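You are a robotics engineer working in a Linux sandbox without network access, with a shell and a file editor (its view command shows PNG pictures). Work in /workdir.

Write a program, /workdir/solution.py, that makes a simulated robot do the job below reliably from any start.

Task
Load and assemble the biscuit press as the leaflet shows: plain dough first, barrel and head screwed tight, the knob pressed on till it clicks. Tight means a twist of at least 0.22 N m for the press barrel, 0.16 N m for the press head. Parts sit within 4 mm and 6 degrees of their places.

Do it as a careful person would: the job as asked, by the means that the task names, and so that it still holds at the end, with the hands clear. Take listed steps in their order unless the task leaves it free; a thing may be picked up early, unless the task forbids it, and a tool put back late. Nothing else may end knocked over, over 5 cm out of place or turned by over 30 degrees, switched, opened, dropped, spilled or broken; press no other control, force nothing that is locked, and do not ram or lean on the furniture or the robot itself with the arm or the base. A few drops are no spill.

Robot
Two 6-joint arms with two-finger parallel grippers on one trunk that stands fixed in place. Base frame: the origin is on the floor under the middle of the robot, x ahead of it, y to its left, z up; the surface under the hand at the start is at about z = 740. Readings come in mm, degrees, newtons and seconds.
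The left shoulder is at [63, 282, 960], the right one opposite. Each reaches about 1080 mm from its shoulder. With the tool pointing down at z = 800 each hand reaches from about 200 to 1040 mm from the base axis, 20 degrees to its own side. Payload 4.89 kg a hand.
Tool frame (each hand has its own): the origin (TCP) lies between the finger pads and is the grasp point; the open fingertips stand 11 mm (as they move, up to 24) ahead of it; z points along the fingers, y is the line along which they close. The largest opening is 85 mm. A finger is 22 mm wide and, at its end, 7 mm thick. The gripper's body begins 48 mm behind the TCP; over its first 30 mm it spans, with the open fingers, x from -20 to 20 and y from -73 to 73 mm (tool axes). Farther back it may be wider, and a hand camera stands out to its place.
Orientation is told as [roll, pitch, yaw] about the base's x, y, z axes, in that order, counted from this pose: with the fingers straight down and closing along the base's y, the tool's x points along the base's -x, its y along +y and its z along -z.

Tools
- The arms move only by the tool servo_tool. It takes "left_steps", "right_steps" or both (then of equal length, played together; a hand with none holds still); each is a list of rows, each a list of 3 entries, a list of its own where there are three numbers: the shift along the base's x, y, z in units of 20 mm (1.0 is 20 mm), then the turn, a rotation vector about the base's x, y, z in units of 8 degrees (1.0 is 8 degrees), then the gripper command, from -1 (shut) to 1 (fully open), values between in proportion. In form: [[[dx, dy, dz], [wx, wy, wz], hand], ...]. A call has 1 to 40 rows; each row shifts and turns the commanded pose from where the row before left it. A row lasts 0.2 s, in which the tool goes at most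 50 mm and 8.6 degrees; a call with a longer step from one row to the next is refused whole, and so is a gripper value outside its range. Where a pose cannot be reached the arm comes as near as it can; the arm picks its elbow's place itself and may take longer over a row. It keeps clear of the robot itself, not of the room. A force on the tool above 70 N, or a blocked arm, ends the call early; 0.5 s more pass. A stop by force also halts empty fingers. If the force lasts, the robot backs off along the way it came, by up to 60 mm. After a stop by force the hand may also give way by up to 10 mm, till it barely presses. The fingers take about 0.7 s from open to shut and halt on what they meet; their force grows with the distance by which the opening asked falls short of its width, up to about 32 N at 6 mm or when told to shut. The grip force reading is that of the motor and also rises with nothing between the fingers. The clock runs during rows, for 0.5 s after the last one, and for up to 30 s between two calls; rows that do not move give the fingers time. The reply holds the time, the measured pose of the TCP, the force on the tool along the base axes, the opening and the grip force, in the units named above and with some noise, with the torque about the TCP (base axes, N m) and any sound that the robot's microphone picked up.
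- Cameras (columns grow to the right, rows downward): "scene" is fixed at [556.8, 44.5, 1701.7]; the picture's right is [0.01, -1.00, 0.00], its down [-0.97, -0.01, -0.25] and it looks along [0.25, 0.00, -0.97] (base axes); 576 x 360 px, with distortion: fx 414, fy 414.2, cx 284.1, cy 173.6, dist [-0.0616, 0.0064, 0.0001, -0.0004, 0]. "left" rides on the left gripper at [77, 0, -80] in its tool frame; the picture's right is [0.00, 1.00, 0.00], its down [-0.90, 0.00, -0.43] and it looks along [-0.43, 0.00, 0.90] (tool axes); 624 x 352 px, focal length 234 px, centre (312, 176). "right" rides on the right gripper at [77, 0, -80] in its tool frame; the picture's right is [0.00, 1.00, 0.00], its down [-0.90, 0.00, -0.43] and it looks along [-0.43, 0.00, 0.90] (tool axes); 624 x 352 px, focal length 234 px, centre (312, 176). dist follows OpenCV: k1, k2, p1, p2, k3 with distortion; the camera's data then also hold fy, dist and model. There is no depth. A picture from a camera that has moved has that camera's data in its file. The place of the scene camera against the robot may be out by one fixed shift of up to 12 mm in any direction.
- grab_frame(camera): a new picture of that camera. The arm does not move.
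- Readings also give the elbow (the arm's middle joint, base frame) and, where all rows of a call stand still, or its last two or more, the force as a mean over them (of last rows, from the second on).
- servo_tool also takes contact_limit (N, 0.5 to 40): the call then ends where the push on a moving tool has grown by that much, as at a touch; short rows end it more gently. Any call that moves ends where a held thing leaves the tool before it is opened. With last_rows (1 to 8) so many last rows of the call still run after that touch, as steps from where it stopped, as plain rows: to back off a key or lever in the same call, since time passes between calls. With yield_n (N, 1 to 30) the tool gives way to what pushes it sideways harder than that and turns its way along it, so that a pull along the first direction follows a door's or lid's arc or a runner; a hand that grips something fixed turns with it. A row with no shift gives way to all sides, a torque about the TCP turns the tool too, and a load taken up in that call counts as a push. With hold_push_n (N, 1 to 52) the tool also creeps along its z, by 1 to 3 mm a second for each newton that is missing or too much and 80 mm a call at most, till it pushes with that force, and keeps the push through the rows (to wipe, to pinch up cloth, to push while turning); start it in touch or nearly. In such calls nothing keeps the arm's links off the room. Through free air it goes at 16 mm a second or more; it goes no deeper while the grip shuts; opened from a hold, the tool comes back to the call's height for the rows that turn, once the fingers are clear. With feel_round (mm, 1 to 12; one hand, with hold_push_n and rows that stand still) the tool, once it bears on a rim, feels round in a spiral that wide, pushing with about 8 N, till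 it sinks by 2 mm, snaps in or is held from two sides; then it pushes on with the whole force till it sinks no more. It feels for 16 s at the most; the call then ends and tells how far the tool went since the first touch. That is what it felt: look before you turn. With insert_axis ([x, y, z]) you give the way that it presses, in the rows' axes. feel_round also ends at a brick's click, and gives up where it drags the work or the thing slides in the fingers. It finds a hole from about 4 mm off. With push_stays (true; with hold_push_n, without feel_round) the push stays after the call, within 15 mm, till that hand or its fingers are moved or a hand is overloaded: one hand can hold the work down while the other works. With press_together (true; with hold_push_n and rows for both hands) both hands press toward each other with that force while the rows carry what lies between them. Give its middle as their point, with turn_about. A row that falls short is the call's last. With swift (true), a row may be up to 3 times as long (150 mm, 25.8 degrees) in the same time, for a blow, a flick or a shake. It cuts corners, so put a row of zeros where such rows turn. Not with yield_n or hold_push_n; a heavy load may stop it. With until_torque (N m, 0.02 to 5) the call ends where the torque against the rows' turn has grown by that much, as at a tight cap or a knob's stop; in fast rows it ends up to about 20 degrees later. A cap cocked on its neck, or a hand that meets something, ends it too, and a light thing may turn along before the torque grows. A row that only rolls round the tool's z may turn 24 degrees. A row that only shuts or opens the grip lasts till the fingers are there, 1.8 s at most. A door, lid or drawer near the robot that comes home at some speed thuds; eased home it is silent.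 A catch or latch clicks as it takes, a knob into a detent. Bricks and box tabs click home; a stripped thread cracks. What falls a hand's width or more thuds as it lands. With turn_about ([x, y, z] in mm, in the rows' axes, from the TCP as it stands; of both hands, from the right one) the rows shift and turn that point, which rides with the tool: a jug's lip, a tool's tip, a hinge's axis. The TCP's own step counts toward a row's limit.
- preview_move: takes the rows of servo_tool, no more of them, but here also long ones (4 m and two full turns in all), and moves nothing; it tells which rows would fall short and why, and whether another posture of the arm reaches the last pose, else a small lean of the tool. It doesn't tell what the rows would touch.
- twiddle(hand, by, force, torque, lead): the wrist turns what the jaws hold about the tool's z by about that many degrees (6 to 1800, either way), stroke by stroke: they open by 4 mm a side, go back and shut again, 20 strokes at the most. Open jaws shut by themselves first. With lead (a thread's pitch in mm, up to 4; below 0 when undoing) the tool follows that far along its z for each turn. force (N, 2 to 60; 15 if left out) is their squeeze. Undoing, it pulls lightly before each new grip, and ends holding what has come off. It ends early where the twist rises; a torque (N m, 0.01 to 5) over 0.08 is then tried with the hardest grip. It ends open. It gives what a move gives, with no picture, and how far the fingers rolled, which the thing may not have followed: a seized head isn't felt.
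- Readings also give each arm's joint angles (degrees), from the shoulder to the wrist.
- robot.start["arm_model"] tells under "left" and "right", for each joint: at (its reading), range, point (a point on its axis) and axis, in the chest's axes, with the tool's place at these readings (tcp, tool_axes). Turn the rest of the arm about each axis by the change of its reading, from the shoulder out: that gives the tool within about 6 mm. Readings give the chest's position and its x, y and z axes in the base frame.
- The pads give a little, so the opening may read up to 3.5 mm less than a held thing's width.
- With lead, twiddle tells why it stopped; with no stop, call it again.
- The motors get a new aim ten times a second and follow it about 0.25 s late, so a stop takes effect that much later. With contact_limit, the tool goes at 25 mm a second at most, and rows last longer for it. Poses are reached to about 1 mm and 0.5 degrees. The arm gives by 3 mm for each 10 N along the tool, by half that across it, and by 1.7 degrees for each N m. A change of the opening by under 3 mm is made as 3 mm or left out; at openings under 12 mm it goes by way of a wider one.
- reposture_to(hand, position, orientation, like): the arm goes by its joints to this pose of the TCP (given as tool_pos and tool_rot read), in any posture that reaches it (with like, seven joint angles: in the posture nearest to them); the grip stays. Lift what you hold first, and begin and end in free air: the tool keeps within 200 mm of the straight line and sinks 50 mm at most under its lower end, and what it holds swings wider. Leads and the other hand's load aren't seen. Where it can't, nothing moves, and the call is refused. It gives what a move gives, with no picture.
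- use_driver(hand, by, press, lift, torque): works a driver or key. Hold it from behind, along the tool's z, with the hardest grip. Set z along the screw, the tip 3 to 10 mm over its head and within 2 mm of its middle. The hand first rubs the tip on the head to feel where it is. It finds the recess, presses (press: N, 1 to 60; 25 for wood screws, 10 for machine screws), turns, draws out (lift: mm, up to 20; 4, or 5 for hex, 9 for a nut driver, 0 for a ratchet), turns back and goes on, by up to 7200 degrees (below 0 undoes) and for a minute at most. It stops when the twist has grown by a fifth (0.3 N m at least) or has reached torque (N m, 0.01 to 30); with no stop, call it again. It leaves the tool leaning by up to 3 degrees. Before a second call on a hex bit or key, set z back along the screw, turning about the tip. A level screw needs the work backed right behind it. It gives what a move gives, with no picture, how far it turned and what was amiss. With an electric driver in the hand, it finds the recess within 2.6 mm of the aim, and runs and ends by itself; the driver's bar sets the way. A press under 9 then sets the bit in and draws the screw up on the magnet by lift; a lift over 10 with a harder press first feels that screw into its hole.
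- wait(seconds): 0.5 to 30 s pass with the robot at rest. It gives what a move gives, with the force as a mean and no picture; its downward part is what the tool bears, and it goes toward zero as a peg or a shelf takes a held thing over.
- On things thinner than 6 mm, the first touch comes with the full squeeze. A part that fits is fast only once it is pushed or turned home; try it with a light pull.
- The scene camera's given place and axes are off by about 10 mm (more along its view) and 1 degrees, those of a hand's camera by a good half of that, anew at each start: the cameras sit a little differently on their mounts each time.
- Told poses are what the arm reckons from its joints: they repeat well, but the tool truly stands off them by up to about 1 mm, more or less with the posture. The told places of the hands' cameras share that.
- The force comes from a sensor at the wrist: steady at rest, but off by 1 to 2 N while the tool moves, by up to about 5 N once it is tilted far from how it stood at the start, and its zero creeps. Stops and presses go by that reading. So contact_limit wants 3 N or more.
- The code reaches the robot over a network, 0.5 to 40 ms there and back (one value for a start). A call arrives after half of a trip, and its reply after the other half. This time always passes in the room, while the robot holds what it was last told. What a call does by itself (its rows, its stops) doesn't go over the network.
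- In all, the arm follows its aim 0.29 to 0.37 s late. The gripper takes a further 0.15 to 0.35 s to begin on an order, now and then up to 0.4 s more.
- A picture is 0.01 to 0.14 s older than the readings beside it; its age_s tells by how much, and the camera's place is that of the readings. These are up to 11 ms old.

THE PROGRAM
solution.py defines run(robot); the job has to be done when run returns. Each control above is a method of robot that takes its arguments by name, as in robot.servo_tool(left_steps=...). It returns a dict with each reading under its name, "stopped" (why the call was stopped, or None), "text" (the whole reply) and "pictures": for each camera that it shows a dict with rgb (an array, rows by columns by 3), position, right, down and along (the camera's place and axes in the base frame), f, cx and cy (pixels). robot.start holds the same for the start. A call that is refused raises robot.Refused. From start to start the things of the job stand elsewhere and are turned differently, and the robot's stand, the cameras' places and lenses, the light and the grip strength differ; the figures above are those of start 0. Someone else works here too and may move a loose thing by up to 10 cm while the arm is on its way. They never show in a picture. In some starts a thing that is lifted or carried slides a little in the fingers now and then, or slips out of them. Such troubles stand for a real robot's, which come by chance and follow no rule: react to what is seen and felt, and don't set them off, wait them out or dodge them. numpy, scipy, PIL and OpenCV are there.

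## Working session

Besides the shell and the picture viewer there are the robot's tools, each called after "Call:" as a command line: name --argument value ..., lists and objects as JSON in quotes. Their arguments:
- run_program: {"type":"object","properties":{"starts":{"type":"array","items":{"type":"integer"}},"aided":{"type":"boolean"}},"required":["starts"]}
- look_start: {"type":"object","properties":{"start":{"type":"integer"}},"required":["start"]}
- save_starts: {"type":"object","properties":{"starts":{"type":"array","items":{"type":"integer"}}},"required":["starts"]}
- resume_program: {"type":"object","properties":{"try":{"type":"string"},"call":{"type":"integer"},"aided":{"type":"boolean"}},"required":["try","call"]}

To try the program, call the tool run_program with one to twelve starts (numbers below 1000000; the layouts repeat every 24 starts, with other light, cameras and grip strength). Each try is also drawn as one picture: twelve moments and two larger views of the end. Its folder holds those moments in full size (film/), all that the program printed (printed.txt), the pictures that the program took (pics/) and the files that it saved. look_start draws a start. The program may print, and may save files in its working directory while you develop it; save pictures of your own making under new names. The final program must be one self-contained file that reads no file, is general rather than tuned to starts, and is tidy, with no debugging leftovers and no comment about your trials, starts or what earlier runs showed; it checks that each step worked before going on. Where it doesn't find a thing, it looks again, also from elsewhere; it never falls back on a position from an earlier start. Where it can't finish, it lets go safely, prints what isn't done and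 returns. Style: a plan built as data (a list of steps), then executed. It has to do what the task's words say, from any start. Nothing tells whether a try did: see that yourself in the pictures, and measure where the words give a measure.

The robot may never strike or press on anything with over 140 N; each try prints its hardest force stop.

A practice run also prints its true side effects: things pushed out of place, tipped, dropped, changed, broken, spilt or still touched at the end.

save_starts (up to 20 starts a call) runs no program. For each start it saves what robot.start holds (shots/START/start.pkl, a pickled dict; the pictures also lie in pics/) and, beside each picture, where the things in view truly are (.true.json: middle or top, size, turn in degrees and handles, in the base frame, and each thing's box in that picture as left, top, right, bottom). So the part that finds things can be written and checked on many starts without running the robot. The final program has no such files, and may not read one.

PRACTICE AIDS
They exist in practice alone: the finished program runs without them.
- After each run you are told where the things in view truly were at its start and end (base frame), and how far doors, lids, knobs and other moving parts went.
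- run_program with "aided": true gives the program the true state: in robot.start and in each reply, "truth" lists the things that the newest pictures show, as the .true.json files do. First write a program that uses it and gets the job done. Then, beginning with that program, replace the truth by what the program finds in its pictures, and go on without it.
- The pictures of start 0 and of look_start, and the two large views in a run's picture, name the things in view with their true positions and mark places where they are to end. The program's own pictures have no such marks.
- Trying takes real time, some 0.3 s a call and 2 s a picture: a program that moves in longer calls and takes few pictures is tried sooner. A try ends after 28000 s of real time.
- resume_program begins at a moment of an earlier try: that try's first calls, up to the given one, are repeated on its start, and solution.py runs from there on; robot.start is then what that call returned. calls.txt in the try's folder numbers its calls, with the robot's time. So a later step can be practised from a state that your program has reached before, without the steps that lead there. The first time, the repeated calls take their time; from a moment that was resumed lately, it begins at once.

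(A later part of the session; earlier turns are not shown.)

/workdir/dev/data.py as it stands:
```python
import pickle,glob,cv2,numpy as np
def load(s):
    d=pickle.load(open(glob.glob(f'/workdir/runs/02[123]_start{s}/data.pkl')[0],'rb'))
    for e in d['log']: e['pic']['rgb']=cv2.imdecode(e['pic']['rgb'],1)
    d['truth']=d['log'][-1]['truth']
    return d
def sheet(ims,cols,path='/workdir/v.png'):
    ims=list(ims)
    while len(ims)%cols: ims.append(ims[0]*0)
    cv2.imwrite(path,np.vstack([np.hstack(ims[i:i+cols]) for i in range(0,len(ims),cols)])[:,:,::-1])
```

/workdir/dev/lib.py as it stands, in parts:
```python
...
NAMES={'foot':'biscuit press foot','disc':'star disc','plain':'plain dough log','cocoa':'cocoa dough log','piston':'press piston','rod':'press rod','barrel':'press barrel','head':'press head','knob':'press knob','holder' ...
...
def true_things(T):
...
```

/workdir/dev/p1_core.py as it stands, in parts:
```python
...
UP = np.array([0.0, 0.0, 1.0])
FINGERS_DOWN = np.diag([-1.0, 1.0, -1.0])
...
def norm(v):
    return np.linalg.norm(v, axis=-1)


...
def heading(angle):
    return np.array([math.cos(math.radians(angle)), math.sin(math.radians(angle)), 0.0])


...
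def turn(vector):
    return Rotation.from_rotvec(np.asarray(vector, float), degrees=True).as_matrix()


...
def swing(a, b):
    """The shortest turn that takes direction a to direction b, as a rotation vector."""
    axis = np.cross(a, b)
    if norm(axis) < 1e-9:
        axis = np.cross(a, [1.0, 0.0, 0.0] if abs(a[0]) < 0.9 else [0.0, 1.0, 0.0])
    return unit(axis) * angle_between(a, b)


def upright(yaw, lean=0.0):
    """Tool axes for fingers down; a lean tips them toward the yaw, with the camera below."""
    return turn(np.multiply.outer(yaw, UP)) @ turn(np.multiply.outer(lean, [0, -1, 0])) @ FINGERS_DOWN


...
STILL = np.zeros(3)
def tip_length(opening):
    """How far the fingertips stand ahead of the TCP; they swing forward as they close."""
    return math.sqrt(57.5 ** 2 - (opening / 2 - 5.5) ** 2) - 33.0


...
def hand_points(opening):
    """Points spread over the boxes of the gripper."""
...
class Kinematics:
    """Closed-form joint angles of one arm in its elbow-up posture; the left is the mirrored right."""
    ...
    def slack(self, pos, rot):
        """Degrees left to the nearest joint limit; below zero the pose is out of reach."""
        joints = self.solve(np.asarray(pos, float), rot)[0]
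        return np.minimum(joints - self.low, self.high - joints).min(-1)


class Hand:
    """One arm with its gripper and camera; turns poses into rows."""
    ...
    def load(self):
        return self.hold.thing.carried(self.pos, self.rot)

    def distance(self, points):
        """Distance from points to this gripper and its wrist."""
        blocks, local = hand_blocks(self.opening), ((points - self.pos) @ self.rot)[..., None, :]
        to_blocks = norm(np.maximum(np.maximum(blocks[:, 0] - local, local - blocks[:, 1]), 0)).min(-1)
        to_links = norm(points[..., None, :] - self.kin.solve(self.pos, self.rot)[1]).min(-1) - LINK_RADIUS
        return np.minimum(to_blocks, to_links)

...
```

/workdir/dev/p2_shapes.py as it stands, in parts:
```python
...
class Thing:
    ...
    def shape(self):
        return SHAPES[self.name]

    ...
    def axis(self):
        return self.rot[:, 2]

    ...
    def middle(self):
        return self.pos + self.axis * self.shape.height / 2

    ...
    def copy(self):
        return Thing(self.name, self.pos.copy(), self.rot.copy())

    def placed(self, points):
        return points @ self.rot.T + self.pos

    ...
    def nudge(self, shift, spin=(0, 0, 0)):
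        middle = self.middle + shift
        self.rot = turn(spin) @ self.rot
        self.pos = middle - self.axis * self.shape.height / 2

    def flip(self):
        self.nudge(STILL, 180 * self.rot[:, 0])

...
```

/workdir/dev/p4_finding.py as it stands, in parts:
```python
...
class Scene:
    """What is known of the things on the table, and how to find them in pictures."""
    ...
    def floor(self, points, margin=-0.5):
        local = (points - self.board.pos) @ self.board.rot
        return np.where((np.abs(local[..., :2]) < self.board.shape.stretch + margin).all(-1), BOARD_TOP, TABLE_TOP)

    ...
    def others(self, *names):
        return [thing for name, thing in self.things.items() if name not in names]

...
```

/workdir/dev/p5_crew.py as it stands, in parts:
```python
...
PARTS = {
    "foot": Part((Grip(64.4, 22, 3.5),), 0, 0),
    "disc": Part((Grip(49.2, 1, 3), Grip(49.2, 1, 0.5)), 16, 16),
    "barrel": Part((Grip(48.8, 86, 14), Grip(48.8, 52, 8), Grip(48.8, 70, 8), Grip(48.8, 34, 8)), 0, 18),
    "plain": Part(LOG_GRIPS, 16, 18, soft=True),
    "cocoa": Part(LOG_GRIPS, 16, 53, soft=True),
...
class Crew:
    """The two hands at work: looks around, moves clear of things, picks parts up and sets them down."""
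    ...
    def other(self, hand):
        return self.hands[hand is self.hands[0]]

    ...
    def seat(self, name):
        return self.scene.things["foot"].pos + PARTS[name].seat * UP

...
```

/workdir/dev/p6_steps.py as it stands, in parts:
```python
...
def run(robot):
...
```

```bash
cd /workdir/dev
cat > dry.py <<'E'
"""dry.py [-v] N ...: kinematic dry run of the planner. N<24 true layout; N>=24 layout N%24 with things shuffled."""
from lib import *
import pickle, traceback, os
from multiprocessing import Pool
cv2.setNumThreads(1)
G=globals()
if not os.path.exists('layouts.pkl'):
    L={}
    for s in range(96,120):
        d=load(s); st=d['start']
        for p in st['pictures'].values(): p['rgb']=np.zeros((4,4,3),np.uint8)
        L[s%24]=(st,d['truth'])
    pickle.dump(L,open('layouts.pkl','wb'))
LAY=pickle.load(open('layouts.pkl','rb'))
def drop(t,sc):
    pts=t.placed(t.shape.rings).reshape(-1,3); t.nudge(np.array([0,0,(sc.floor(pts)-pts[:,2]).max()]))
def world(n):
    st,T=LAY[n%24]; W=true_things(T); rng=np.random.default_rng(n); board=W.pop('board'); board.pos[2]=740; sc=Scene(board)
    W['holder'].pos[2]=752; W['holder'].rot=turn(T['beech holder']['yaw']*UP)
    for k,nm in NAMES.items():
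        o=T[nm]
        if k!='board' and o['tilt']>3 and k!='barrel':
            t=Thing(k,STILL.copy(),turn((rng.uniform(0,360) if k=='knob' else -90)*UP)@turn([0,o['tilt'],0])); t.nudge(o['centre']-t.middle); drop(t,sc); W[k]=t
    if W['barrel'].tilt>45 and rng.random()<0.5: W['barrel'].flip()
    if n>=24:
        for k in rng.permutation(['foot','barrel','plain','cocoa','piston','head','knob','foot'])[:3]:
            for _ in range(50):
                t=W[k].copy(); t.nudge(heading(rng.uniform(0,360))*rng.uniform(30,100),rng.uniform(0,360)*UP)
                if k not in('foot','head') and n>=120 and rng.random()<0.4:
                    t.nudge(STILL,swing(t.axis,turn(rng.uniform(0,360)*UP)@turn([0,rng.choice(t.shape.rest_tilts),0])@UP))
                drop(t,sc); pts=t.placed(t.shape.hull)
                if (sc.floor(pts)==752).all() and all(o.distance(np.r_[pts,t.placed(t.shape.skin)]).min()>5 for kk,o in W.items() if kk!=k): W[k]=t; break
    return st,board,W
class Fake:
    Refused=KeyboardInterrupt
    def __init__(s,st): s.start=st; s.calls=0; s.crew=None; s.worst=(99,''); s.slack=99; s.rows=0
    def servo_tool(s,left_steps=None,right_steps=None,**k):
        h=s.crew.hands[left_steps is None]; pos,rot=h.pos.copy(),h.rot.copy(); s.calls+=1; P=[]; R=[]
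        for d,w,g in left_steps or right_steps:
            pos=pos+np.array(d)*20; rot=turn(np.array(w)*8)@rot; P.append(pos); R.append(rot); s.rows+=1
            assert norm(np.array(d))<=2.5 and (norm(np.array(w))<=8.6/8 or (norm(np.array(d))==0 and norm(np.cross(w,rot[:,2]))<0.02 and norm(np.array(w))<=3))
        s.slack=min(s.slack,h.kin.slack(np.array(P),np.array(R)).min())
        if s.slack<-8: raise RuntimeError(f'out of reach {h.side} {pos}')
        o=s.crew.other(h); gap=o.distance(hand_points(round(h.opening))@np.array(R).transpose(0,2,1)+np.array(P)[:,None]).min()
        if gap<s.worst[0]: s.worst=(round(gap),s.step)
        w=(g+1)*42.5; sq=0
        tip=pos+rot[:,2]*(tip_length(40)-3)
        if w<h.opening+0.1:
            for t in [*s.crew.scene.others()]+([h.load] if h.hold else []) if s.crew.scene else []:
                ys=np.arange(-44,44,0.2); pts=(tip-np.array([0,3,6,9])[:,None,None]*rot[:,2]+np.array([0,3])[:,None,None,None]*rot[:,2]+ys[:,None]*rot[:,1]); ins=(t.distance(pts)<0).any((0,1))
                if ins.any() and w<np.ptp(ys[ins])<h.opening+2: 
                    sq=3
                    if not(t.name in PARTS and PARTS[t.name].soft): w=np.ptp(ys[ins])
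            if h.hold and w<h.hold.width: w,sq=(w if h.hold.soft else h.hold.width),3
        e=Rotation.from_matrix(rot@FINGERS_DOWN.T).as_euler('xyz',degrees=True); n=h.side+'_'
        return {n+'tool_pos':pos,n+'tool_rot':e,n+'contact_force':STILL,n+'torque':STILL,n+'gripper_width':w,n+'grasp_force':sq,'text':'heard: snap'}
ORIG={k:G[k] for k in('touch_top','screw_on','carry_out','steadying_pose')}; O={k:getattr(Crew,k) for k in('pick','set_down','__init__')}; feel0=Hand.feel; roll0=Hand.roll
def one(n):
    st,board,W=world(n); rb=Fake(st); out=[]; t0=time.time(); ev=[]; S=dict(sunk=0,flipped=False)
    def init(c,r): O['__init__'](c,r); rb.crew=c
    Crew.__init__=init; Hand.look=lambda h:None; G['adjust']=lambda *a,**k:None
    Crew.find_the_board=lambda c:setattr(c,'scene',Scene(board)); Scene.calibrate=lambda sc,*a:sc.white.update(a=1)
    def search(sc,k,p):
        t=W[k].copy()
        if t.axis@sc.tops.get(k,STILL)<0: t.flip()
        if k=='barrel': S['flipped']=t.axis@W[k].axis<0
        sc.things[k]=t
    Scene.search=search; Scene.gone=lambda *a:False; Scene.match=lambda *a:1; Scene.fit=lambda *a:1; Scene.tinted=lambda *a:True
    Crew.sight_of_load=lambda c,h,p:h.hold.thing; G['sight_press']=lambda *a:None; G['twist']=lambda *a:0.4
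    def pick(c,h): ev.append(f'{h.thing.name}:{h.hand.side[0]}{h.lean:.0f}'); O['pick'](c,h)
    def set_down(c,h,*a,**k):
        nm=h.hold.thing.name; O['set_down'](c,h,*a,**k); t=c.scene.things[nm].copy(); drop(t,c.scene)
        if nm=='barrel' and S['flipped']: t.flip()
        W[nm]=t; ev.append(f'>({t.middle[0]:.0f},{t.middle[1]:.0f},{t.tilt:.0f})')
    Crew.pick=pick; Crew.set_down=set_down
    def touch(c,h,nm,*a): ORIG['touch_top'](c,h,nm,*a); return 0
    G['touch_top']=touch
    def feel(h,by,*a,**k):
        c=rb.crew
        if rb.step.startswith('screw') and h.hold and norm((h.load.pos-c.seat('foot'))[:2])<5 and not(h.hold.thing.name=='barrel' and S['flipped']):
            feel0(h,by+4*UP,*a,**k); S['sunk']=0; return 4
        if h.hold and by[2]<0:
            room=(h.load.placed(h.load.shape.hull)[:,2]-752).min(); by=by*min(1,max(room,0.01)/-by[2])
        return feel0(h,by,*a,**k)
    def roll(h,by,*a,**k):
        r=roll0(h,by,*a,**k)
        if k.get('until_torque'):
            d=min(-by/360*2.5,7.6-S['sunk']); h.pos[2]-=d; S['sunk']+=d
            if S['sunk']>7.55: return False
            h.pos[2]-=0
        return r
    Hand.feel=feel; Hand.roll=roll; G['GIVE']=0
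    def carry(c,s): rb.step=s.words; return ORIG['carry_out'](c,s)
    G['carry_out']=carry
    G['print']=lambda x:None if x.startswith('done') or 'tightened' in x else out.append(x)
    try: run(rb)
    except Exception: out.append(traceback.format_exc()[-500:])
    bad=[o for o in out if 'meets no thread' not in o]
    msgs=[o for o in dict.fromkeys(bad) if not o.startswith('NOT')]
    f=W['foot'].pos
    return f"{n} {'FAIL' if any(o.startswith(('NOT','Trace')) or 'Error' in o for o in out) else 'ok'} picks {sum(':' in e for e in ev)} foot {f[0]:.0f},{f[1]:.0f} {time.time()-t0:.0f}s slack {rb.slack:.0f} hands {rb.worst}", msgs, ' '.join(ev)
if __name__=='__main__':
    v='-v' in sys.argv; q='-q' in sys.argv; ns=[]
    for a in sys.argv[1:]:
        if a[0]!='-': ns+=list(range(*map(int,a.split(':')))) if ':' in a else [int(a)]
    for head,msgs,ev in Pool(2).imap(one,ns):
        if not q or msgs: sys.stdout.write(head+(' | '+' | '.join(msgs) if msgs else '')+('\n    '+ev if v else '')+'\n'); sys.stdout.flush()
E
time python dry.py -v 0 2; python - <<'E'
from dry import *
st,board,W=world(0); k=Kinematics(st,'left'); print(k.base)
for z in (775,850,925,960,1025,1055):
    x=np.arange(700,1000.); s=k.slack(np.c_[x,0*x,0*x+z],np.tile(upright(0),(300,1,1))); print(z,x[s>2].max())
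for n in range(24):
    st,board,W=world(n); print(n,board.pos[:2],end='; ')
E
```

```text
0 FAIL picks 0 foot 757,8 0s slack 12 hands (99, '') |    adjust([scene.board, *crisp], pictures, scene.others(), lambda thing: standing_at(round(thing.pos[2]))(thing),
    ~~~~~~^^^^^^^^^^^^^^^^^^^^^^^^^^^^^^^^^^^^^^^^^^^^^^^^^^^^^^^^^^^^^^^^^^^^^^^^^^^^^^^^^^^^^^^^^^^^^^^^^^^^^^^^
           (3, 2, 1.5, 1.5), self.hands)
           ^^^^^^^^^^^^^^^^^^^^^^^^^^^^^
  File "/workdir/dev/p3_vision.py", line 122, in adjust
    edges = picture.edges(thing, others, reach)
            ^^^^^^^^^^^^^
AttributeError: 'NoneType' object has no attribute 'edges'

    
2 FAIL picks 0 foot 779,-33 0s slack 15 hands (99, '') |    adjust([scene.board, *crisp], pictures, scene.others(), lambda thing: standing_at(round(thing.pos[2]))(thing),
    ~~~~~~^^^^^^^^^^^^^^^^^^^^^^^^^^^^^^^^^^^^^^^^^^^^^^^^^^^^^^^^^^^^^^^^^^^^^^^^^^^^^^^^^^^^^^^^^^^^^^^^^^^^^^^^
           (3, 2, 1.5, 1.5), self.hands)
           ^^^^^^^^^^^^^^^^^^^^^^^^^^^^^
  File "/workdir/dev/p3_vision.py", line 122, in adjust
    edges = picture.edges(thing, others, reach)
            ^^^^^^^^^^^^^
AttributeError: 'NoneType' object has no attribute 'edges'

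    
[ 59.9 420.  960.1]
775 872.0
850 862.0
925 844.0
960 833.0
1025 806.0
1055 791.0
0 [813.  81.]; 1 [855. -17.]; 2 [805.  49.]; 3 [844.  -7.]; 4 [797.  50.]; 5 [818. -31.]; 6 [805.  45.]; 7 [811. 158.]; 8 [859.  76.]; 9 [797.  38.]; 10 [805.  34.]; 11 [805.  95.]; 12 [854.  78.]; 13 [835. 122.]; 14 [803.  80.]; 15 [858. -37.]; 16 [791.  47.]; 17 [814. -11.]; 18 [818.  88.]; 19 [855.  -5.]; 20 [850.  17.]; 21 [807.  -4.]; 22 [814. 127.]; 23 [819. 138.]; 
real	0m2.927s
user	0m3.261s
sys	0m0.215s
```

```bash
cd /workdir; ls; ls dev; wc -l dev/p*.py; cat dev/build.sh; cat dev/p1_core.py
```

```text
__pycache__
dev
m0.png
m1.png
pics
runs
shots
solution.py
start0
v.png
base.py
build.sh
cal.pkl
col.pkl
data.py
dry.py
ed.py
layouts.pkl
lib.py
mont.py
p1_core.py
p2_shapes.py
p3_vision.py
p4_finding.py
p5_crew.py
p6_steps.py
pics.py
raw.py
t_bar.py
t_bsz.py
t_cal.py
t_cal2.py
t_col.py
t_col2.py
t_det.py
t_gmm.py
t_hough.py
t_ik.py
t_knob.py
t_knob2.py
t_odds.py
t_ov.py
t_rect.py
t_res.py
t_rings.py
t_show.py
x_data.py
x_debug.py
x_look.py
x_profiles.py
  306 dev/p1_core.py
  155 dev/p2_shapes.py
  155 dev/p3_vision.py
  253 dev/p4_finding.py
  383 dev/p5_crew.py
  409 dev/p6_steps.py
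   21 dev/pics.py
 1682 total
#!/bin/bash
cd /workdir/dev
if [ "$1" = final ]; then cat p[0-9]_*.py > ../solution.py; else cat p[0-9]_*.py x_debug.py $1 > ../solution.py; fi
python -m py_compile ../solution.py && wc -l ../solution.py
"""Loads and assembles the biscuit press with two arms.

The parts are found in the hand cameras' pictures by colour and outline. A part that lies, leans
or is far away is first stood up at a handy place. Every part is then put in from above. Lengths
are in mm, angles in degrees, forces in N, all in the base frame unless a name says otherwise.
"""
import math
from contextlib import contextmanager
from dataclasses import dataclass, field
from functools import lru_cache
from itertools import product
from typing import Callable

import cv2
import numpy as np
from scipy.spatial.transform import Rotation


class Trouble(Exception):
    """A step did not work out; it may be tried again."""


# ---------------------------------------------------------------------------------- geometry

UP = np.array([0.0, 0.0, 1.0])
FINGERS_DOWN = np.diag([-1.0, 1.0, -1.0])


def unit(v):
    v = np.asarray(v, float)
    return v / np.maximum(np.linalg.norm(v, axis=-1, keepdims=True), 1e-9)


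def norm(v):
    return np.linalg.norm(v, axis=-1)


def at_height(p, z):
    return np.array([p[0], p[1], z], float)


def heading(angle):
    return np.array([math.cos(math.radians(angle)), math.sin(math.radians(angle)), 0.0])


def azimuth(v):
    return math.degrees(math.atan2(v[1], v[0]))


def angle_between(a, b):
    return math.degrees(math.acos(np.clip(unit(a) @ unit(b), -1, 1)))


def turn(vector):
    return Rotation.from_rotvec(np.asarray(vector, float), degrees=True).as_matrix()


def turn_vector(matrix):
    return Rotation.from_matrix(matrix).as_rotvec(degrees=True)


def swing(a, b):
    """The shortest turn that takes direction a to direction b, as a rotation vector."""
    axis = np.cross(a, b)
    if norm(axis) < 1e-9:
        axis = np.cross(a, [1.0, 0.0, 0.0] if abs(a[0]) < 0.9 else [0.0, 1.0, 0.0])
    return unit(axis) * angle_between(a, b)


def upright(yaw, lean=0.0):
    """Tool axes for fingers down; a lean tips them toward the yaw, with the camera below."""
    return turn(np.multiply.outer(yaw, UP)) @ turn(np.multiply.outer(lean, [0, -1, 0])) @ FINGERS_DOWN


def yaw_and_tilt(rot):
    tilt = swing(-UP, rot[:, 2])
    return azimuth(-(turn(-tilt) @ rot)[:, 0]), tilt


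# ------------------------------------------------------------------------------- the hardware

FULL_OPENING = 85.0
LENS_PLACE = np.array([77.0, 0.0, -80.0])
LENS_SPREAD = np.array([5.0, 5.0, 5.0, 0.6, 0.6, 0.6])  # how far a camera may sit off its told place
LINK_RADIUS = 50.0
GIVE = 0.3  # mm that the arm gives along the tool for each newton
STILL = np.zeros(3)


def tip_length(opening):
    """How far the fingertips stand ahead of the TCP; they swing forward as they close."""
    return math.sqrt(57.5 ** 2 - (opening / 2 - 5.5) ** 2) - 33.0


def hand_blocks(opening):
    """The gripper with its camera as boxes in the tool frame: (low corner, high corner)."""
    tip, half = tip_length(opening), opening / 2
    knuckle = 58 + 15 * opening / FULL_OPENING
    side = [((-11, half, tip - 14), (11, half + 8, tip)),
            ((-11, half, tip - 30), (11, half + 15, tip - 14)),
            ((-14, half, tip - 56), (14, half + 26, tip - 30)),
            ((-20, 0, -80), (20, knuckle, tip - 62))]
    other = [((lo[0], -hi[1], lo[2]), (hi[0], -lo[1], hi[2])) for lo, hi in side]
    body = [((-38, -42, -145), (38, 42, -78)),
            ((-64, -20, -145), (-38, 20, -98)),
            ((38, -8, -125), (70, 8, -88)),
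            ((62, -18, -112), (104, 18, -70))]
    return np.array(side + other + body, float)


@lru_cache
def hand_points(opening):
    """Points spread over the boxes of the gripper."""
    points = []
    for lo, hi in hand_blocks(opening):
        pitch = 7.5 if hi[2] > -30 else 16
        grid = np.stack(np.meshgrid(*[np.linspace(a, b, max(2, math.ceil((b - a) / pitch) + 1))
                                      for a, b in zip(lo, hi)]), -1).reshape(-1, 3)
        points.append(grid[((grid == lo) | (grid == hi)).any(1)])
    return np.vstack(points)


class Kinematics:
    """Closed-form joint angles of one arm in its elbow-up posture; the left is the mirrored right."""

    def __init__(self, start, side):
        model = start["arm_model"][side]
        point, axis = np.array(model["point"]), np.array(model["axis"])
        self.mirror = np.array([1.0, -1.0 if side == "left" else 1.0, 1.0])
        self.base = point[0] + start["chest position"]
        self.upper = norm(np.cross(point[3] - point[1], axis[1]))
        self.fore = norm(np.cross(point[4] - point[3], axis[1]))
        self.offset = abs((point[6] - point[0]) @ axis[1])
        self.wrist = abs((point[6] - point[4]) @ axis[5])
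        self.tool = abs((model["tcp"] - point[5]) @ axis[6])
        limits = np.array(model["range"])[[0, 1, 3, 4, 5, 6]]
        self.low, self.high = limits[:, 0] + 4, limits[:, 1] - 4
        self.low[[0, 2, 4]] = -30, 16, 12  # neither swung outward, stretched, nor wrist in line

    def solve(self, pos, rot):
        """Joint angles and points along the forearm and wrist, for any stack of poses."""
        rot = rot * self.mirror * self.mirror[:, None]
        x, z = rot[..., 0], rot[..., 2]
        centre = (pos - self.base) * self.mirror - self.tool * z
        reach = np.maximum(norm(centre[..., :2]), self.offset)
        pan = np.arctan2(centre[..., 1], centre[..., 0]) - np.arcsin(self.offset / reach)
        out = np.stack([np.cos(pan), np.sin(pan), 0 * pan], -1)
        inward = np.cross(UP, out)
        link = unit(np.cross(z, inward))
        wrist = centre - self.wrist * link - self.offset * inward
        bend = np.arccos(np.clip(((wrist ** 2).sum(-1) - self.upper ** 2 - self.fore ** 2)
                                 / (2 * self.upper * self.fore), -1, 1))
        lift = (np.arctan2((wrist * out).sum(-1), wrist[..., 2])
                - np.arctan2(self.fore * np.sin(bend), self.upper + self.fore * np.cos(bend)))
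        slope = np.arctan2(-link[..., 2], (link * out).sum(-1))
        roll = np.arctan2(-(x * np.cross(z, link)).sum(-1), -(x * link).sum(-1))
        flex = np.arccos(np.clip((z * inward).sum(-1), -1, 1))
        joints = np.degrees(np.stack([pan, lift, bend, lift + bend - slope, flex, roll], -1))
        elbow = self.upper * (np.sin(lift)[..., None] * out + np.cos(lift)[..., None] * UP)
        knee = wrist + self.offset * inward
        links = np.stack([(elbow + 3 * wrist) / 4, wrist - 25 * inward, wrist + 50 * inward,
                          knee - 20 * link, knee + 40 * link, centre - 20 * z, centre + 60 * z], -2)
        return joints, links * self.mirror + self.base

    def slack(self, pos, rot):
        """Degrees left to the nearest joint limit; below zero the pose is out of reach."""
        joints = self.solve(np.asarray(pos, float), rot)[0]
        return np.minimum(joints - self.low, self.high - joints).min(-1)


class Hand:
    """One arm with its gripper and camera; turns poses into rows."""

    def __init__(self, robot, side):
        self.robot, self.side = robot, side
        self.sign = 1 if side == "left" else -1
        self.kin = Kinematics(robot.start, side)
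        self.sounds = []
        self.take(robot.start)
        camera = robot.start["pictures"][side]
        self.lens_axes = np.array([camera["right"], camera["down"], camera["along"]]) @ self.rot
        self.lens_fix = np.zeros(6)  # shift and turn of the true camera against the told one
        self.lens_trust = np.diag(1 / LENS_SPREAD)
        self.asked = min(self.opening, FULL_OPENING)
        self.hold = None

    def take(self, reply):
        get = lambda name: np.array(reply[f"{self.side}_{name}"], float)
        self.pos, self.force, self.torque = get("tool_pos"), get("contact_force"), get("torque")
        self.rot = Rotation.from_euler("xyz", get("tool_rot"), degrees=True).as_matrix() @ FINGERS_DOWN
        self.opening, self.squeeze = float(get("gripper_width")), float(get("grasp_force"))
        self.stopped = reply.get("stopped") or ""
        self.sounds += [line[6:].strip() for line in reply["text"].splitlines() if line.startswith("heard:")]

    @property
    def tips(self):
        return self.pos + self.rot[:, 2] * tip_length(self.opening)

    @property
    def load(self):
        return self.hold.thing.carried(self.pos, self.rot)

    def distance(self, points):
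        """Distance from points to this gripper and its wrist."""
        blocks, local = hand_blocks(self.opening), ((points - self.pos) @ self.rot)[..., None, :]
        to_blocks = norm(np.maximum(np.maximum(blocks[:, 0] - local, local - blocks[:, 1]), 0)).min(-1)
        to_links = norm(points[..., None, :] - self.kin.solve(self.pos, self.rot)[1]).min(-1) - LINK_RADIUS
        return np.minimum(to_blocks, to_links)

    def look(self):
        self.rest(1)
        return Picture(self.robot.grab_frame(camera=self.side)["pictures"][self.side], self)

    def play(self, steps, **options):
        """Runs (shift, turn) steps as rows; tells whether they all ran."""
        grip = float(np.clip(self.asked / FULL_OPENING * 2 - 1, -1, 1))
        rows = [[(np.asarray(shift) / 20).tolist(), (np.asarray(spin) / 8).tolist(), grip] for shift, spin in steps]
        for first in range(0, len(rows), 40):
            self.take(self.robot.servo_tool(**{self.side + "_steps": rows[first:first + 40]}, **options))
            if self.stopped:
                return False
        return True

    def rest(self, rows=3):
        self.play([(STILL, STILL)] * rows)

    def grip(self, opening):
        self.asked = min(opening, FULL_OPENING)
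        self.rest(1)
        if self.stopped:
            self.rest(4)

    def shift(self, by, stride=10.0, **options):
        count = max(1, math.ceil(norm(by) / stride))
        return self.play([(by / count, STILL)] * count, **options)

    def roll(self, by, stride=22.0, **options):
        """Turns about the tool's own axis, counterclockwise as seen from behind the hand."""
        count = max(1, math.ceil(abs(by) / stride))
        return self.play([(STILL, -self.rot[:, 2] * by / count)] * count, **options)

    def room_to_roll(self, direction):
        angles = np.arange(5.0, 360.0, 5.0)
        slack = self.kin.slack(self.pos, turn(np.outer(angles, -direction * self.rot[:, 2])) @ self.rot)
        return angles[np.argmax(slack < 2)] - 5

    def route(self, start, goal, stride=25.0):
        """Poses along a straight line, turning the way round that the wrist allows, or None."""
        (pos0, rot0), (pos1, rot1) = start, goal
        (yaw0, tilt0), (yaw1, tilt1) = yaw_and_tilt(rot0), yaw_and_tilt(rot1)
        short = (yaw1 - yaw0 + 180) % 360 - 180
        for spin in (short, short - math.copysign(360, short)):
            count = max(1, math.ceil(max(norm(pos1 - pos0) / stride, (abs(spin) + norm(tilt1 - tilt0)) / 8.3)))
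            share = np.arange(count + 1)[:, None] / count
            pos = pos0 + share * (pos1 - pos0)
            rot = turn(tilt0 + share * (tilt1 - tilt0)) @ upright(yaw0 + share[:, 0] * spin)
            joints = self.kin.solve(pos, rot)[0]
            inside = (joints > self.kin.low - 4) & (joints < self.kin.high + 3)
            if inside[1:].all() and np.abs(np.diff(joints, axis=0)).max() < 45:
                return pos, rot
        return None

    def go(self, pos, rot, stride=25.0):
        """Moves straight through free air."""
        for _ in range(12):
            path = self.route((self.pos, self.rot), (pos, rot), stride)
            if path is None:
                raise Trouble(f"the {self.side} hand cannot reach {np.round(pos)}")
            turns = turn_vector(path[1][1:] @ path[1][:-1].transpose(0, 2, 1))
            if self.play(zip(np.diff(path[0], axis=0), turns)):
                if norm(pos - self.pos) < 2.5 and norm(turn_vector(rot @ self.rot.T)) < 2:
                    return
            elif "left the tool" not in self.stopped:
                raise Trouble(f"the {self.side} hand met something on its way")
            self.check_hold()
        raise Trouble(f"the {self.side} hand does not get to {np.round(pos)}")

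    def check_hold(self):
        """The jaws close when a rigid part leaves them, and go slack when a soft one does."""
        if self.hold and (self.squeeze < 0.6 if self.hold.soft else abs(self.opening - self.hold.width) > 4):
            name, self.hold = self.hold.thing.name, None
            raise Trouble(f"the {name} is not between the fingers")

    def settle(self, pos, rot, within=0.3):
        """Nudges the tool until it reads the pose; the joints stick by about half a millimetre."""
        self.go(pos, rot, stride=10)
        for _ in range(8):
            miss, askew = pos - self.pos, turn_vector(rot @ self.rot.T)
            if norm(miss[:2]) < within and abs(miss[2]) < 0.7 and norm(askew) < 0.6:
                break
            self.play([(0.6 * miss, 0.4 * askew)])

    def feel(self, by, limit=4.0, stride=2.0):
        """Shifts until the tool bears on something; returns how much of the way is left."""
        way, goal, idle = unit(by), self.pos + by, self.force
        left = norm(by)
        for _ in range(12):
            if self.shift(way * left, stride, contact_limit=limit):
                break
            self.check_hold()
            lost_touch = "left the tool" in self.stopped
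            self.rest()
            before, left = left, (goal - self.pos) @ way
            if left < 0.5 or (idle - self.force) @ way > 0.6 * limit or (before - left < 0.7 and not lost_touch):
                break
        return (goal - self.pos) @ way
```

```bash
cd /workdir; cat dev/p5_crew.py
```

```text
# ------------------------------------------------------------------------------------ handling

@dataclass(frozen=True)
class Grip:
    width: float  # of the part between the pads
    height: float  # of the pads' contact above the part's underside
    depth: float  # how far the fingertips reach past that contact


@dataclass(frozen=True)
class Part:
    grips: tuple  # the first is for fitting it, all are for moving it
    lean: float  # how far the hand may lean while fitting it
    seat: float  # of its underside above the foot's underside
    soft: bool = False


LOG_GRIPS = (Grip(40.6, 26, 8), Grip(40.6, 19, 6))
PARTS = {
    "foot": Part((Grip(64.4, 22, 3.5),), 0, 0),
    "disc": Part((Grip(49.2, 1, 3), Grip(49.2, 1, 0.5)), 16, 16),
    "barrel": Part((Grip(48.8, 86, 14), Grip(48.8, 52, 8), Grip(48.8, 70, 8), Grip(48.8, 34, 8)), 0, 18),
    "plain": Part(LOG_GRIPS, 16, 18, soft=True),
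    "cocoa": Part(LOG_GRIPS, 16, 53, soft=True),
    "piston": Part((Grip(22, 21, 5), Grip(42, 5, 3)), 16, 88),
    "head": Part((Grip(59.6, 8, 5),), 0, 109),
    "rod": Part((Grip(10, 96, 11), Grip(10, 85, 3)), 40, 100),
    "knob": Part((Grip(35.7, 14, 9), Grip(35.7, 14, 4)), 0, 198),
}
HOVER = 70.0


@dataclass
class Hold:
    """A way to hold a thing."""
    hand: Hand
    thing: Thing  # in the tool frame
    pos: np.ndarray  # of the tool as it takes the thing
    rot: np.ndarray
    width: float
    opening: float  # around the thing, before and after
    lean: float  # of the tool against the thing's axis
    cost: float
    first_sight: Thing = None  # where the camera saw it as the fingers closed

    @property
    def soft(self):
        return PARTS[self.thing.name].soft

    def poses(self, underside, yaw, tilt=0.0):
        """Tool poses that put the middle of the thing's underside at a point."""
        rot = upright(yaw, tilt) @ turn(swing(self.thing.axis, -UP))
        return underside - rot @ self.thing.pos, rot


class Crew:
    """The two hands at work: looks around, moves clear of things, picks parts up and sets them down."""

    def __init__(self, robot):
        self.robot = robot
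        self.hands = [Hand(robot, "left"), Hand(robot, "right")]
        self.scene = None
        self.fitted = []  # the parts that are in the foot

    def other(self, hand):
        return self.hands[hand is self.hands[0]]

    def loose(self):
        return [name for name in SEARCH_ORDER if name not in self.fitted
                and not any(hand.hold and hand.hold.thing.name == name for hand in self.hands)]

    def seat(self, name):
        return self.scene.things["foot"].pos + PARTS[name].seat * UP

    def restack(self):
        if "foot" in self.scene.things:
            self.scene.things.update({name: Thing(name, self.seat(name)) for name in self.fitted})

    # moving

    def clearance(self, hand, pos, rot, opening, load=None, ignore=(), rival=False):
        """The least gap at each of a stack of poses; below zero for poses that are out of reach."""
        points = hand_points(round(opening))
        if load is not None:
            points = np.vstack([points, load.placed(load.shape.hull), load.placed(load.shape.skin)])
        pos = np.broadcast_to(pos, rot.shape[:-1])
        result = np.full(len(rot), -99.0)
        near = hand.kin.slack(pos, rot) > (-4 if rival else 1)
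        for chosen, radius in ((hand.kin.solve(pos[near], rot[near])[1], LINK_RADIUS),
                               (points @ rot[near].transpose(0, 2, 1) + pos[near, None], 0)):
            gap = np.minimum(self.scene.gap(chosen, ignore, radius + 30) - radius,
                             4 * (chosen[..., 2] - radius - self.scene.floor(chosen, margin=5)))
            if rival:
                gap = np.minimum(gap, self.other(hand).distance(chosen) - radius)
            result[near] = np.minimum(result[near] if radius == 0 else 99, gap.min(-1))
        return result

    def travel(self, hand, pos, rot, stride=None):
        """Takes a hand to a pose by way of the lowest height that is clear of everything."""
        load = hand.hold.thing if hand.hold else None
        opening = hand.opening if load else max(hand.opening, hand.asked)
        gaps = lambda poses: self.clearance(hand, *poses, opening, load, rival=True)
        ends = [(hand.pos, hand.rot), (pos, rot)]
        at_ends = gaps([np.array(values) for values in zip(*ends)]) - 2
        lowest = max(hand.pos[2], pos[2], 930 if load is None and norm((pos - hand.pos)[:2]) > 150 else 0)
        for wanted, (lift, pull) in product((18, 6), sorted(product((0, 30, 60, 100, 150, 200), (0, 60, 130)), key=sum)):
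            overhead = [(at_height(p - pull * unit((p - hand.kin.base)[:2].tolist() + [0]), lowest + lift), r) for p, r in ends]
            stops = [ends[0], *overhead, ends[1]]
            legs = [hand.route(a, b) for a, b in zip(stops, stops[1:])]
            needed = np.minimum((at_ends[0], at_ends.min() if norm(pos - hand.pos) < 40 else wanted, at_ends[1]), wanted)
            if all(leg is not None and gaps(leg).min() >= margin for leg, margin in zip(legs, needed)):
                break
        else:
            raise Trouble(f"the {hand.side} hand has no free way to {np.round(pos)}")
        for stop, before in zip(stops[1:], stops):
            if norm(stop[0] - before[0]) > 0.5 or stop is overhead[1]:
                hand.go(*stop, stride=25 if load else 40)
        hand.check_hold()

    def park(self, hand):
        middle = self.scene.board.pos[1]
        pos = np.array([500.0, np.clip(hand.sign * 420.0, middle - 450, middle + 340), 1060.0])
        if norm(hand.pos - pos) > 10:
            self.travel(hand, pos, upright(0))

    # looking

    def views(self, hand, poses):
        self.park(self.other(hand))
        hand.asked = FULL_OPENING
        pictures = []
        for pos, rot in poses:
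            pos = np.array(pos, float)
            if self.clearance(hand, pos, rot[None], FULL_OPENING)[0] > 20:
                self.travel(hand, pos, rot)
                pictures.append(hand.look())
        return pictures

    def overview(self):
        (x, y, _), pictures = self.scene.board.pos, []
        for hand in sorted(self.hands, key=lambda hand: -hand.pos[0]):
            side, over = hand.sign, (min(x - 40, 780), 0.7 * y + 110 * hand.sign)
            pictures += self.views(hand, [((x - 110, y + 150 * side, 1080), upright(0, 12)),
                                          ((*over, 1020), upright(90 * side)),
                                          ((*over, 1020), upright(-90 * side)),
                                          ((*over, 940), upright(-140 * side)),
                                          ((x - 80, y + 280 * side, 960), upright(0, 12))])
        return pictures

    def find_the_board(self):
        pictures = [Picture(self.robot.start["pictures"][hand.side], hand) for hand in self.hands]
        for height, lean in ((1100, 10), (1160, 20), (None, None)):
            board = find_board(pictures)
            if board:
                self.scene = Scene(board)
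                return
            for hand in self.hands if height else ():
                hand.go(np.array([620.0, 250.0 * hand.sign, height]), upright(0, lean))
                pictures.append(hand.look())
        raise Trouble("the board is not in sight")

    def survey(self):
        """Finds all loose things; the first time also the board and the cameras' true places."""
        if self.scene is None:
            self.find_the_board()
        scene, pictures = self.scene, self.overview()
        fresh = not scene.white
        if fresh:
            scene.calibrate(pictures, self.hands)
        self.search(self.loose(), pictures)
        if fresh:
            crisp = [thing for thing in scene.others() if thing.name in ("foot", "head", "piston", "disc", "barrel") and thing.tilt < 2]
            adjust([scene.board, *crisp], pictures, scene.others(), lambda thing: standing_at(round(thing.pos[2]))(thing),
                   (3, 2, 1.5, 1.5), self.hands)
        for hand in self.hands:
            missing = [name for name in self.loose() if name not in scene.things]
            if missing:
                x, y, _ = scene.board.pos
                pictures += self.views(hand, [((x + ahead, y + aside * hand.sign, 925), upright(yaw * hand.sign, 15))
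                                              for aside in (80, 230, 370) for ahead, yaw in ((-130, -30), (0, 30))])
                self.search(missing, pictures)

    def search(self, names, pictures):
        for name in [*names, *self.fitted * ("foot" in names)]:
            self.scene.things.pop(name, None)
        for name in sorted(names, key=SEARCH_ORDER.index):
            self.scene.search(name, pictures)
            self.restack()

    def known(self, name):
        if name not in self.scene.things:
            raise Trouble(f"the {name} is not in sight")
        return self.scene.things[name]

    def viewpoints(self, hand, thing):
        """Two close, slanting views of a thing from different sides."""
        yaw, lean = np.array(list(product(range(-165, 180, 15), (10, 30)))).T
        rot = upright(yaw, lean)
        sight = rot @ hand.lens_axes[2]
        eye = thing.middle - (140 + thing.shape.extent) * sight
        pos, skin = eye - rot @ LENS_PLACE, thing.placed(thing.shape.skin[::4])
        usable = np.flatnonzero(self.clearance(hand, pos, rot, FULL_OPENING) > 22)
        if not len(usable):
            return []
        hidden = np.array([sum(other.hides(skin, eye[k], 0).mean() for other in self.scene.others(thing.name)) for k in usable])
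        merit = 0.6 * lean[usable] - 60 * hidden - 0.08 * np.abs(yaw[usable])
        apart = np.degrees(np.arccos(np.clip(sight[usable] @ sight[usable].T, -1, 1)))
        pairs = merit + merit[:, None] + np.minimum(apart, 80)
        return [(pos[k], rot[k]) for k in usable[list(np.unravel_index(pairs.argmax(), pairs.shape))]]

    def close_views(self, thing):
        for hand in sorted(self.hands, key=lambda hand: norm(thing.pos - hand.kin.base) + 0.1 * norm(thing.pos - hand.pos)):
            poses = self.viewpoints(hand, thing)
            if poses:
                return self.views(hand, poses)
        raise Trouble(f"no camera gets near the {thing.name}")

    def inspect(self, name):
        """Looks closely at a thing, and at the whole table again if it or a neighbour has been moved."""
        scene, pictures = self.scene, self.close_views(self.known(name))
        self.search([name], pictures)
        if name not in scene.things or any(scene.gone(other, pictures) for other in scene.others(name, *self.fitted)):
            self.survey()
            self.search([name], self.close_views(self.known(name)))
        return self.known(name)

    # picking up and setting down

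    def holds(self, thing, grips, leans):
        """All ways to take a thing that are within reach and clear of its neighbours, best first."""
        frame = turn(swing(UP, thing.axis))
        yaw, lean = np.array(list(product(azimuth(thing.axis) * (thing.tilt > 3) + np.arange(0, 360, 15), leans))).T
        rot = frame @ upright(yaw, lean)
        usable = (rot[:, 2, 2] < -0.4) & (np.abs(rot[:, 2, 1]) < 0.13)
        rot, lean, found = rot[usable], lean[usable], []
        slant = np.degrees(np.arccos(np.minimum(-rot[:, 2, 2], 1)))
        for hand, (rank, grip) in product(self.hands, enumerate(grips)):
            pos = thing.pos + grip.height * thing.axis + (grip.depth - tip_length(grip.width)) * rot[:, :, 2]
            best = self.clearance(hand, pos, rot, grip.width, ignore=[thing.name]) > 1
            for play in (8.0, 4.0):
                opening, trying = min(grip.width + 2 * play, FULL_OPENING), np.flatnonzero(best)
                above = pos[trying] + np.array([0, 0.2, 0.45, 0.7, 1])[:, None, None] * HOVER * UP
                gap = np.min([self.clearance(hand, p, rot[trying], opening, ignore=[thing.name]) for p in above], 0)
                own = thing.distance(hand_points(round(opening)) @ rot[trying].transpose(0, 2, 1) + above[..., None, :]).min((0, 2), initial=9)
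                for k, room in zip(trying[(gap > 1.5) & (own > 1)], gap[(gap > 1.5) & (own > 1)]):
                    best[k] &= room < 4
                    cost = (max(slant[k], abs(lean[k])) + 4 * max(0, 9 - room) + 2 * (8 - play) + 2 * rank
                            + 0.02 * norm(hand.pos - pos[k]) + 0.02 * norm(turn_vector(rot[k] @ FINGERS_DOWN)))
                    found.append(Hold(hand, thing.seen_from(pos[k], rot[k]), pos[k], rot[k], grip.width, opening, lean[k], cost))
        return sorted(found, key=lambda hold: hold.cost)

    def pick(self, hold):
        hand, scene = hold.hand, self.scene
        thing = scene.things[hold.thing.name]
        self.park(self.other(hand))
        hand.asked = hold.opening
        self.travel(hand, hold.pos + HOVER * UP, hold.rot)
        picture, before = hand.look(), thing.pos.copy()
        adjust([thing], [picture], [scene.board, *scene.others()], only_shifted, (4, 2, 1.5))
        if norm(thing.pos - before) > 4 or scene.match(thing, [picture]) < GOOD_MATCH:
            raise Trouble(f"the {thing.name} is no longer where it was seen")
        pos = hold.pos + thing.pos - before
        hand.go(pos + 36 * UP, hold.rot)
        if hand.feel(pos - hand.pos, limit=5, stride=4) > 2.5:
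            raise Trouble(f"the fingers met something at the {thing.name}")
        hand.settle(pos, hold.rot)
        for opening in hold.width - np.array([-2.5, 3.5, 8.2]) if hold.soft else (0,):
            hand.grip(opening)
        held = hold.thing = thing.seen_from(hand.pos, hand.rot)
        held.nudge(held.middle * [0, -1, 0], swing(held.axis, held.axis * [1, 0, 1]))  # the pads square it up
        hand.hold = hold
        del scene.things[thing.name]
        hand.check_hold()
        hold.first_sight = self.sight_of_load(hand, hand.look())
        hand.go(hand.pos + HOVER * UP, hold.rot, stride=12)
        hand.check_hold()

    def sight_of_load(self, hand, picture):
        """Where a picture shows the held thing, in the tool frame."""
        expected = hand.hold.thing.carried(picture.tool_pos, picture.tool_rot)
        frame = np.kron(np.eye(2), picture.tool_rot.T) / np.array([2, 0.3, 4, 0.3, 4, 0.3])[:, None]
        between_pads = lambda thing: (frame, frame @ np.r_[expected.middle - thing.middle, swing(thing.axis, expected.axis)])
        thing = expected.copy()
        adjust([thing], [picture], [], between_pads, (8, 5, 3, 2, 1.5))
        return thing.seen_from(picture.tool_pos, picture.tool_rot)

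    def follow_load(self, hand, picture):
        """Keeps track of a thing that has slid in the fingers."""
        hold, now = hand.hold, self.sight_of_load(hand, picture)
        shift, spin = now.middle - hold.first_sight.middle, swing(hold.first_sight.axis, now.axis)
        if norm(shift) > 1.2 or norm(spin) > 3:
            hold.thing.nudge(shift, spin)
            hold.first_sight = now

    def release(self, hand, opening=None):
        hold, hand.hold = hand.hold, None
        hand.grip(opening or hold.opening)

    def free_spots(self, name, penalty, room):
        """Places on the board for a thing, the best first: by the room around it, less a penalty."""
        scene, radius = self.scene, SHAPES[name].radius
        spots = scene.ground(12.0).reshape(-1, 3) + (BOARD_TOP - TABLE_TOP) * UP
        spots = spots[scene.floor(spots, margin=-radius - 12) == BOARD_TOP]
        gap = np.min([scene.gap(spots + height * UP, [name], radius + room) for height in (2, 20, 40)], 0) - radius
        order = np.argsort(penalty(spots) - np.minimum(gap, room))
        return spots[order[gap[order] > 12]]

    def places(self, hold, spots, tilt):
        """The best tool pose that sets a held thing down at one of these spots, or None."""
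        hand, load = hold.hand, hold.thing
        yaw, sign = np.array(list(product(range(-180, 180, 15), (-1, 1) if tilt else (1,)))).T
        pos, rot = hold.poses(STILL, yaw, sign * tilt)
        points = load.placed(load.shape.hull) @ rot.transpose(0, 2, 1)
        pos = -(rot @ load.middle) * [1, 1, 0] - points[..., 2].min(1)[:, None] * UP
        for spot in spots:
            gap = np.min([self.clearance(hand, spot + pos + height * UP, rot, opening, carried, [load.name])
                          for height, opening, carried in ((0, hold.width, None), (0, hold.opening, None), (5, hold.width, load),
                                                           (HOVER / 2, hold.opening, load), (HOVER, hold.opening, load))], 0)
            if gap.max() > 3:
                toward_arm = rot @ load.axis @ unit((hand.kin.base - spot) * [1, 1, 0])
                best = np.argmax(np.minimum(gap, 12) - 99 * (gap <= 3) + 10 * toward_arm - 0.01 * norm(turn_vector(rot @ hold.rot.T)))
                return spot + pos[best], rot[best]
        return None

    def set_down(self, hand, spots, tilt=0.0):
        name = hand.hold.thing.name
        for height in (40, 8):
            place = self.places(hand.hold, spots, tilt)
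            if place is None:
                raise Trouble(f"there is no free place for the {name}")
            pos, rot = place
            self.travel(hand, pos + height * UP, rot)
            if height > 8:
                self.follow_load(hand, hand.look())
        hand.feel((pos[2] - (1 if hand.hold.soft else 5) - hand.pos[2]) * UP, limit=3)
        self.scene.things[name] = hand.load
        if name in TWO_ENDED:
            self.scene.tops[name] = hand.load.axis + 0.3 * UP
        self.release(hand)
        hand.go(hand.pos + HOVER * UP, rot, stride=15)

    def handy_spots(self, hand, name):
        wish = np.array([self.scene.board.pos[0] - 90, 170.0 * hand.sign, BOARD_TOP])
        foot = self.scene.things.get("foot")
        crowding = lambda spots: 0 if foot is None else np.maximum(140 - norm(spots - foot.pos), 0)
        return self.free_spots(name, lambda spots: 0.15 * norm(spots - wish) + crowding(spots), 50)[:120:12]

    def relocate(self, thing, spots=None):
        """Stands a thing up at a handy place, or failing that lays it there with its top toward the arm."""
        holds = self.holds(thing, PARTS[thing.name].grips, np.arange(-135, 136, 15))
        for tilt in [0] + [90] * (thing.tilt > 45):
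            for hold in [hold for hold in holds if abs(hold.lean) - tilt < 66][:30]:
                choice = self.handy_spots(hold.hand, thing.name) if spots is None else spots
                if self.places(hold, choice, tilt):
                    self.pick(hold)
                    self.set_down(hold.hand, choice, tilt)
                    return
        raise Trouble(f"there is no way to take the {thing.name}")

    def pose_at_press(self, hold, rise):
        """A tool pose that has the held thing upright, so high over its seat, or None."""
        name = hold.thing.name
        pos, rot = hold.poses(self.seat(name), np.arange(-180, 180, 15))
        heights = (rise, rise + 35)
        gap = np.min([self.clearance(hold.hand, pos + h * UP, rot, hold.opening, ignore=[name, "foot", *self.fitted]) for h in heights], 0)
        slack = np.min([hold.hand.kin.slack(pos + h * UP, rot) for h in heights], 0)
        best = np.argmax(np.minimum(gap, 25) + np.minimum(slack, 15) - 0.02 * norm(turn_vector(rot @ hold.rot.T)))
        return (pos[best] + rise * UP, rot[best]) if gap[best] > 5 else None

    def fetch(self, name, rise):
        """Picks a part up the way that it is fitted, standing it up first where that is needed."""
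        part = PARTS[name]
        for _ in range(6):
            thing = self.inspect(name)
            if thing.tilt < 5:
                for hold in self.holds(thing, part.grips[:1], np.arange(-part.lean, part.lean + 1, 8))[:30]:
                    if self.pose_at_press(hold, rise):
                        self.pick(hold)
                        return hold.hand
            self.relocate(thing)
        raise Trouble(f"the {name} does not stay upright")
```

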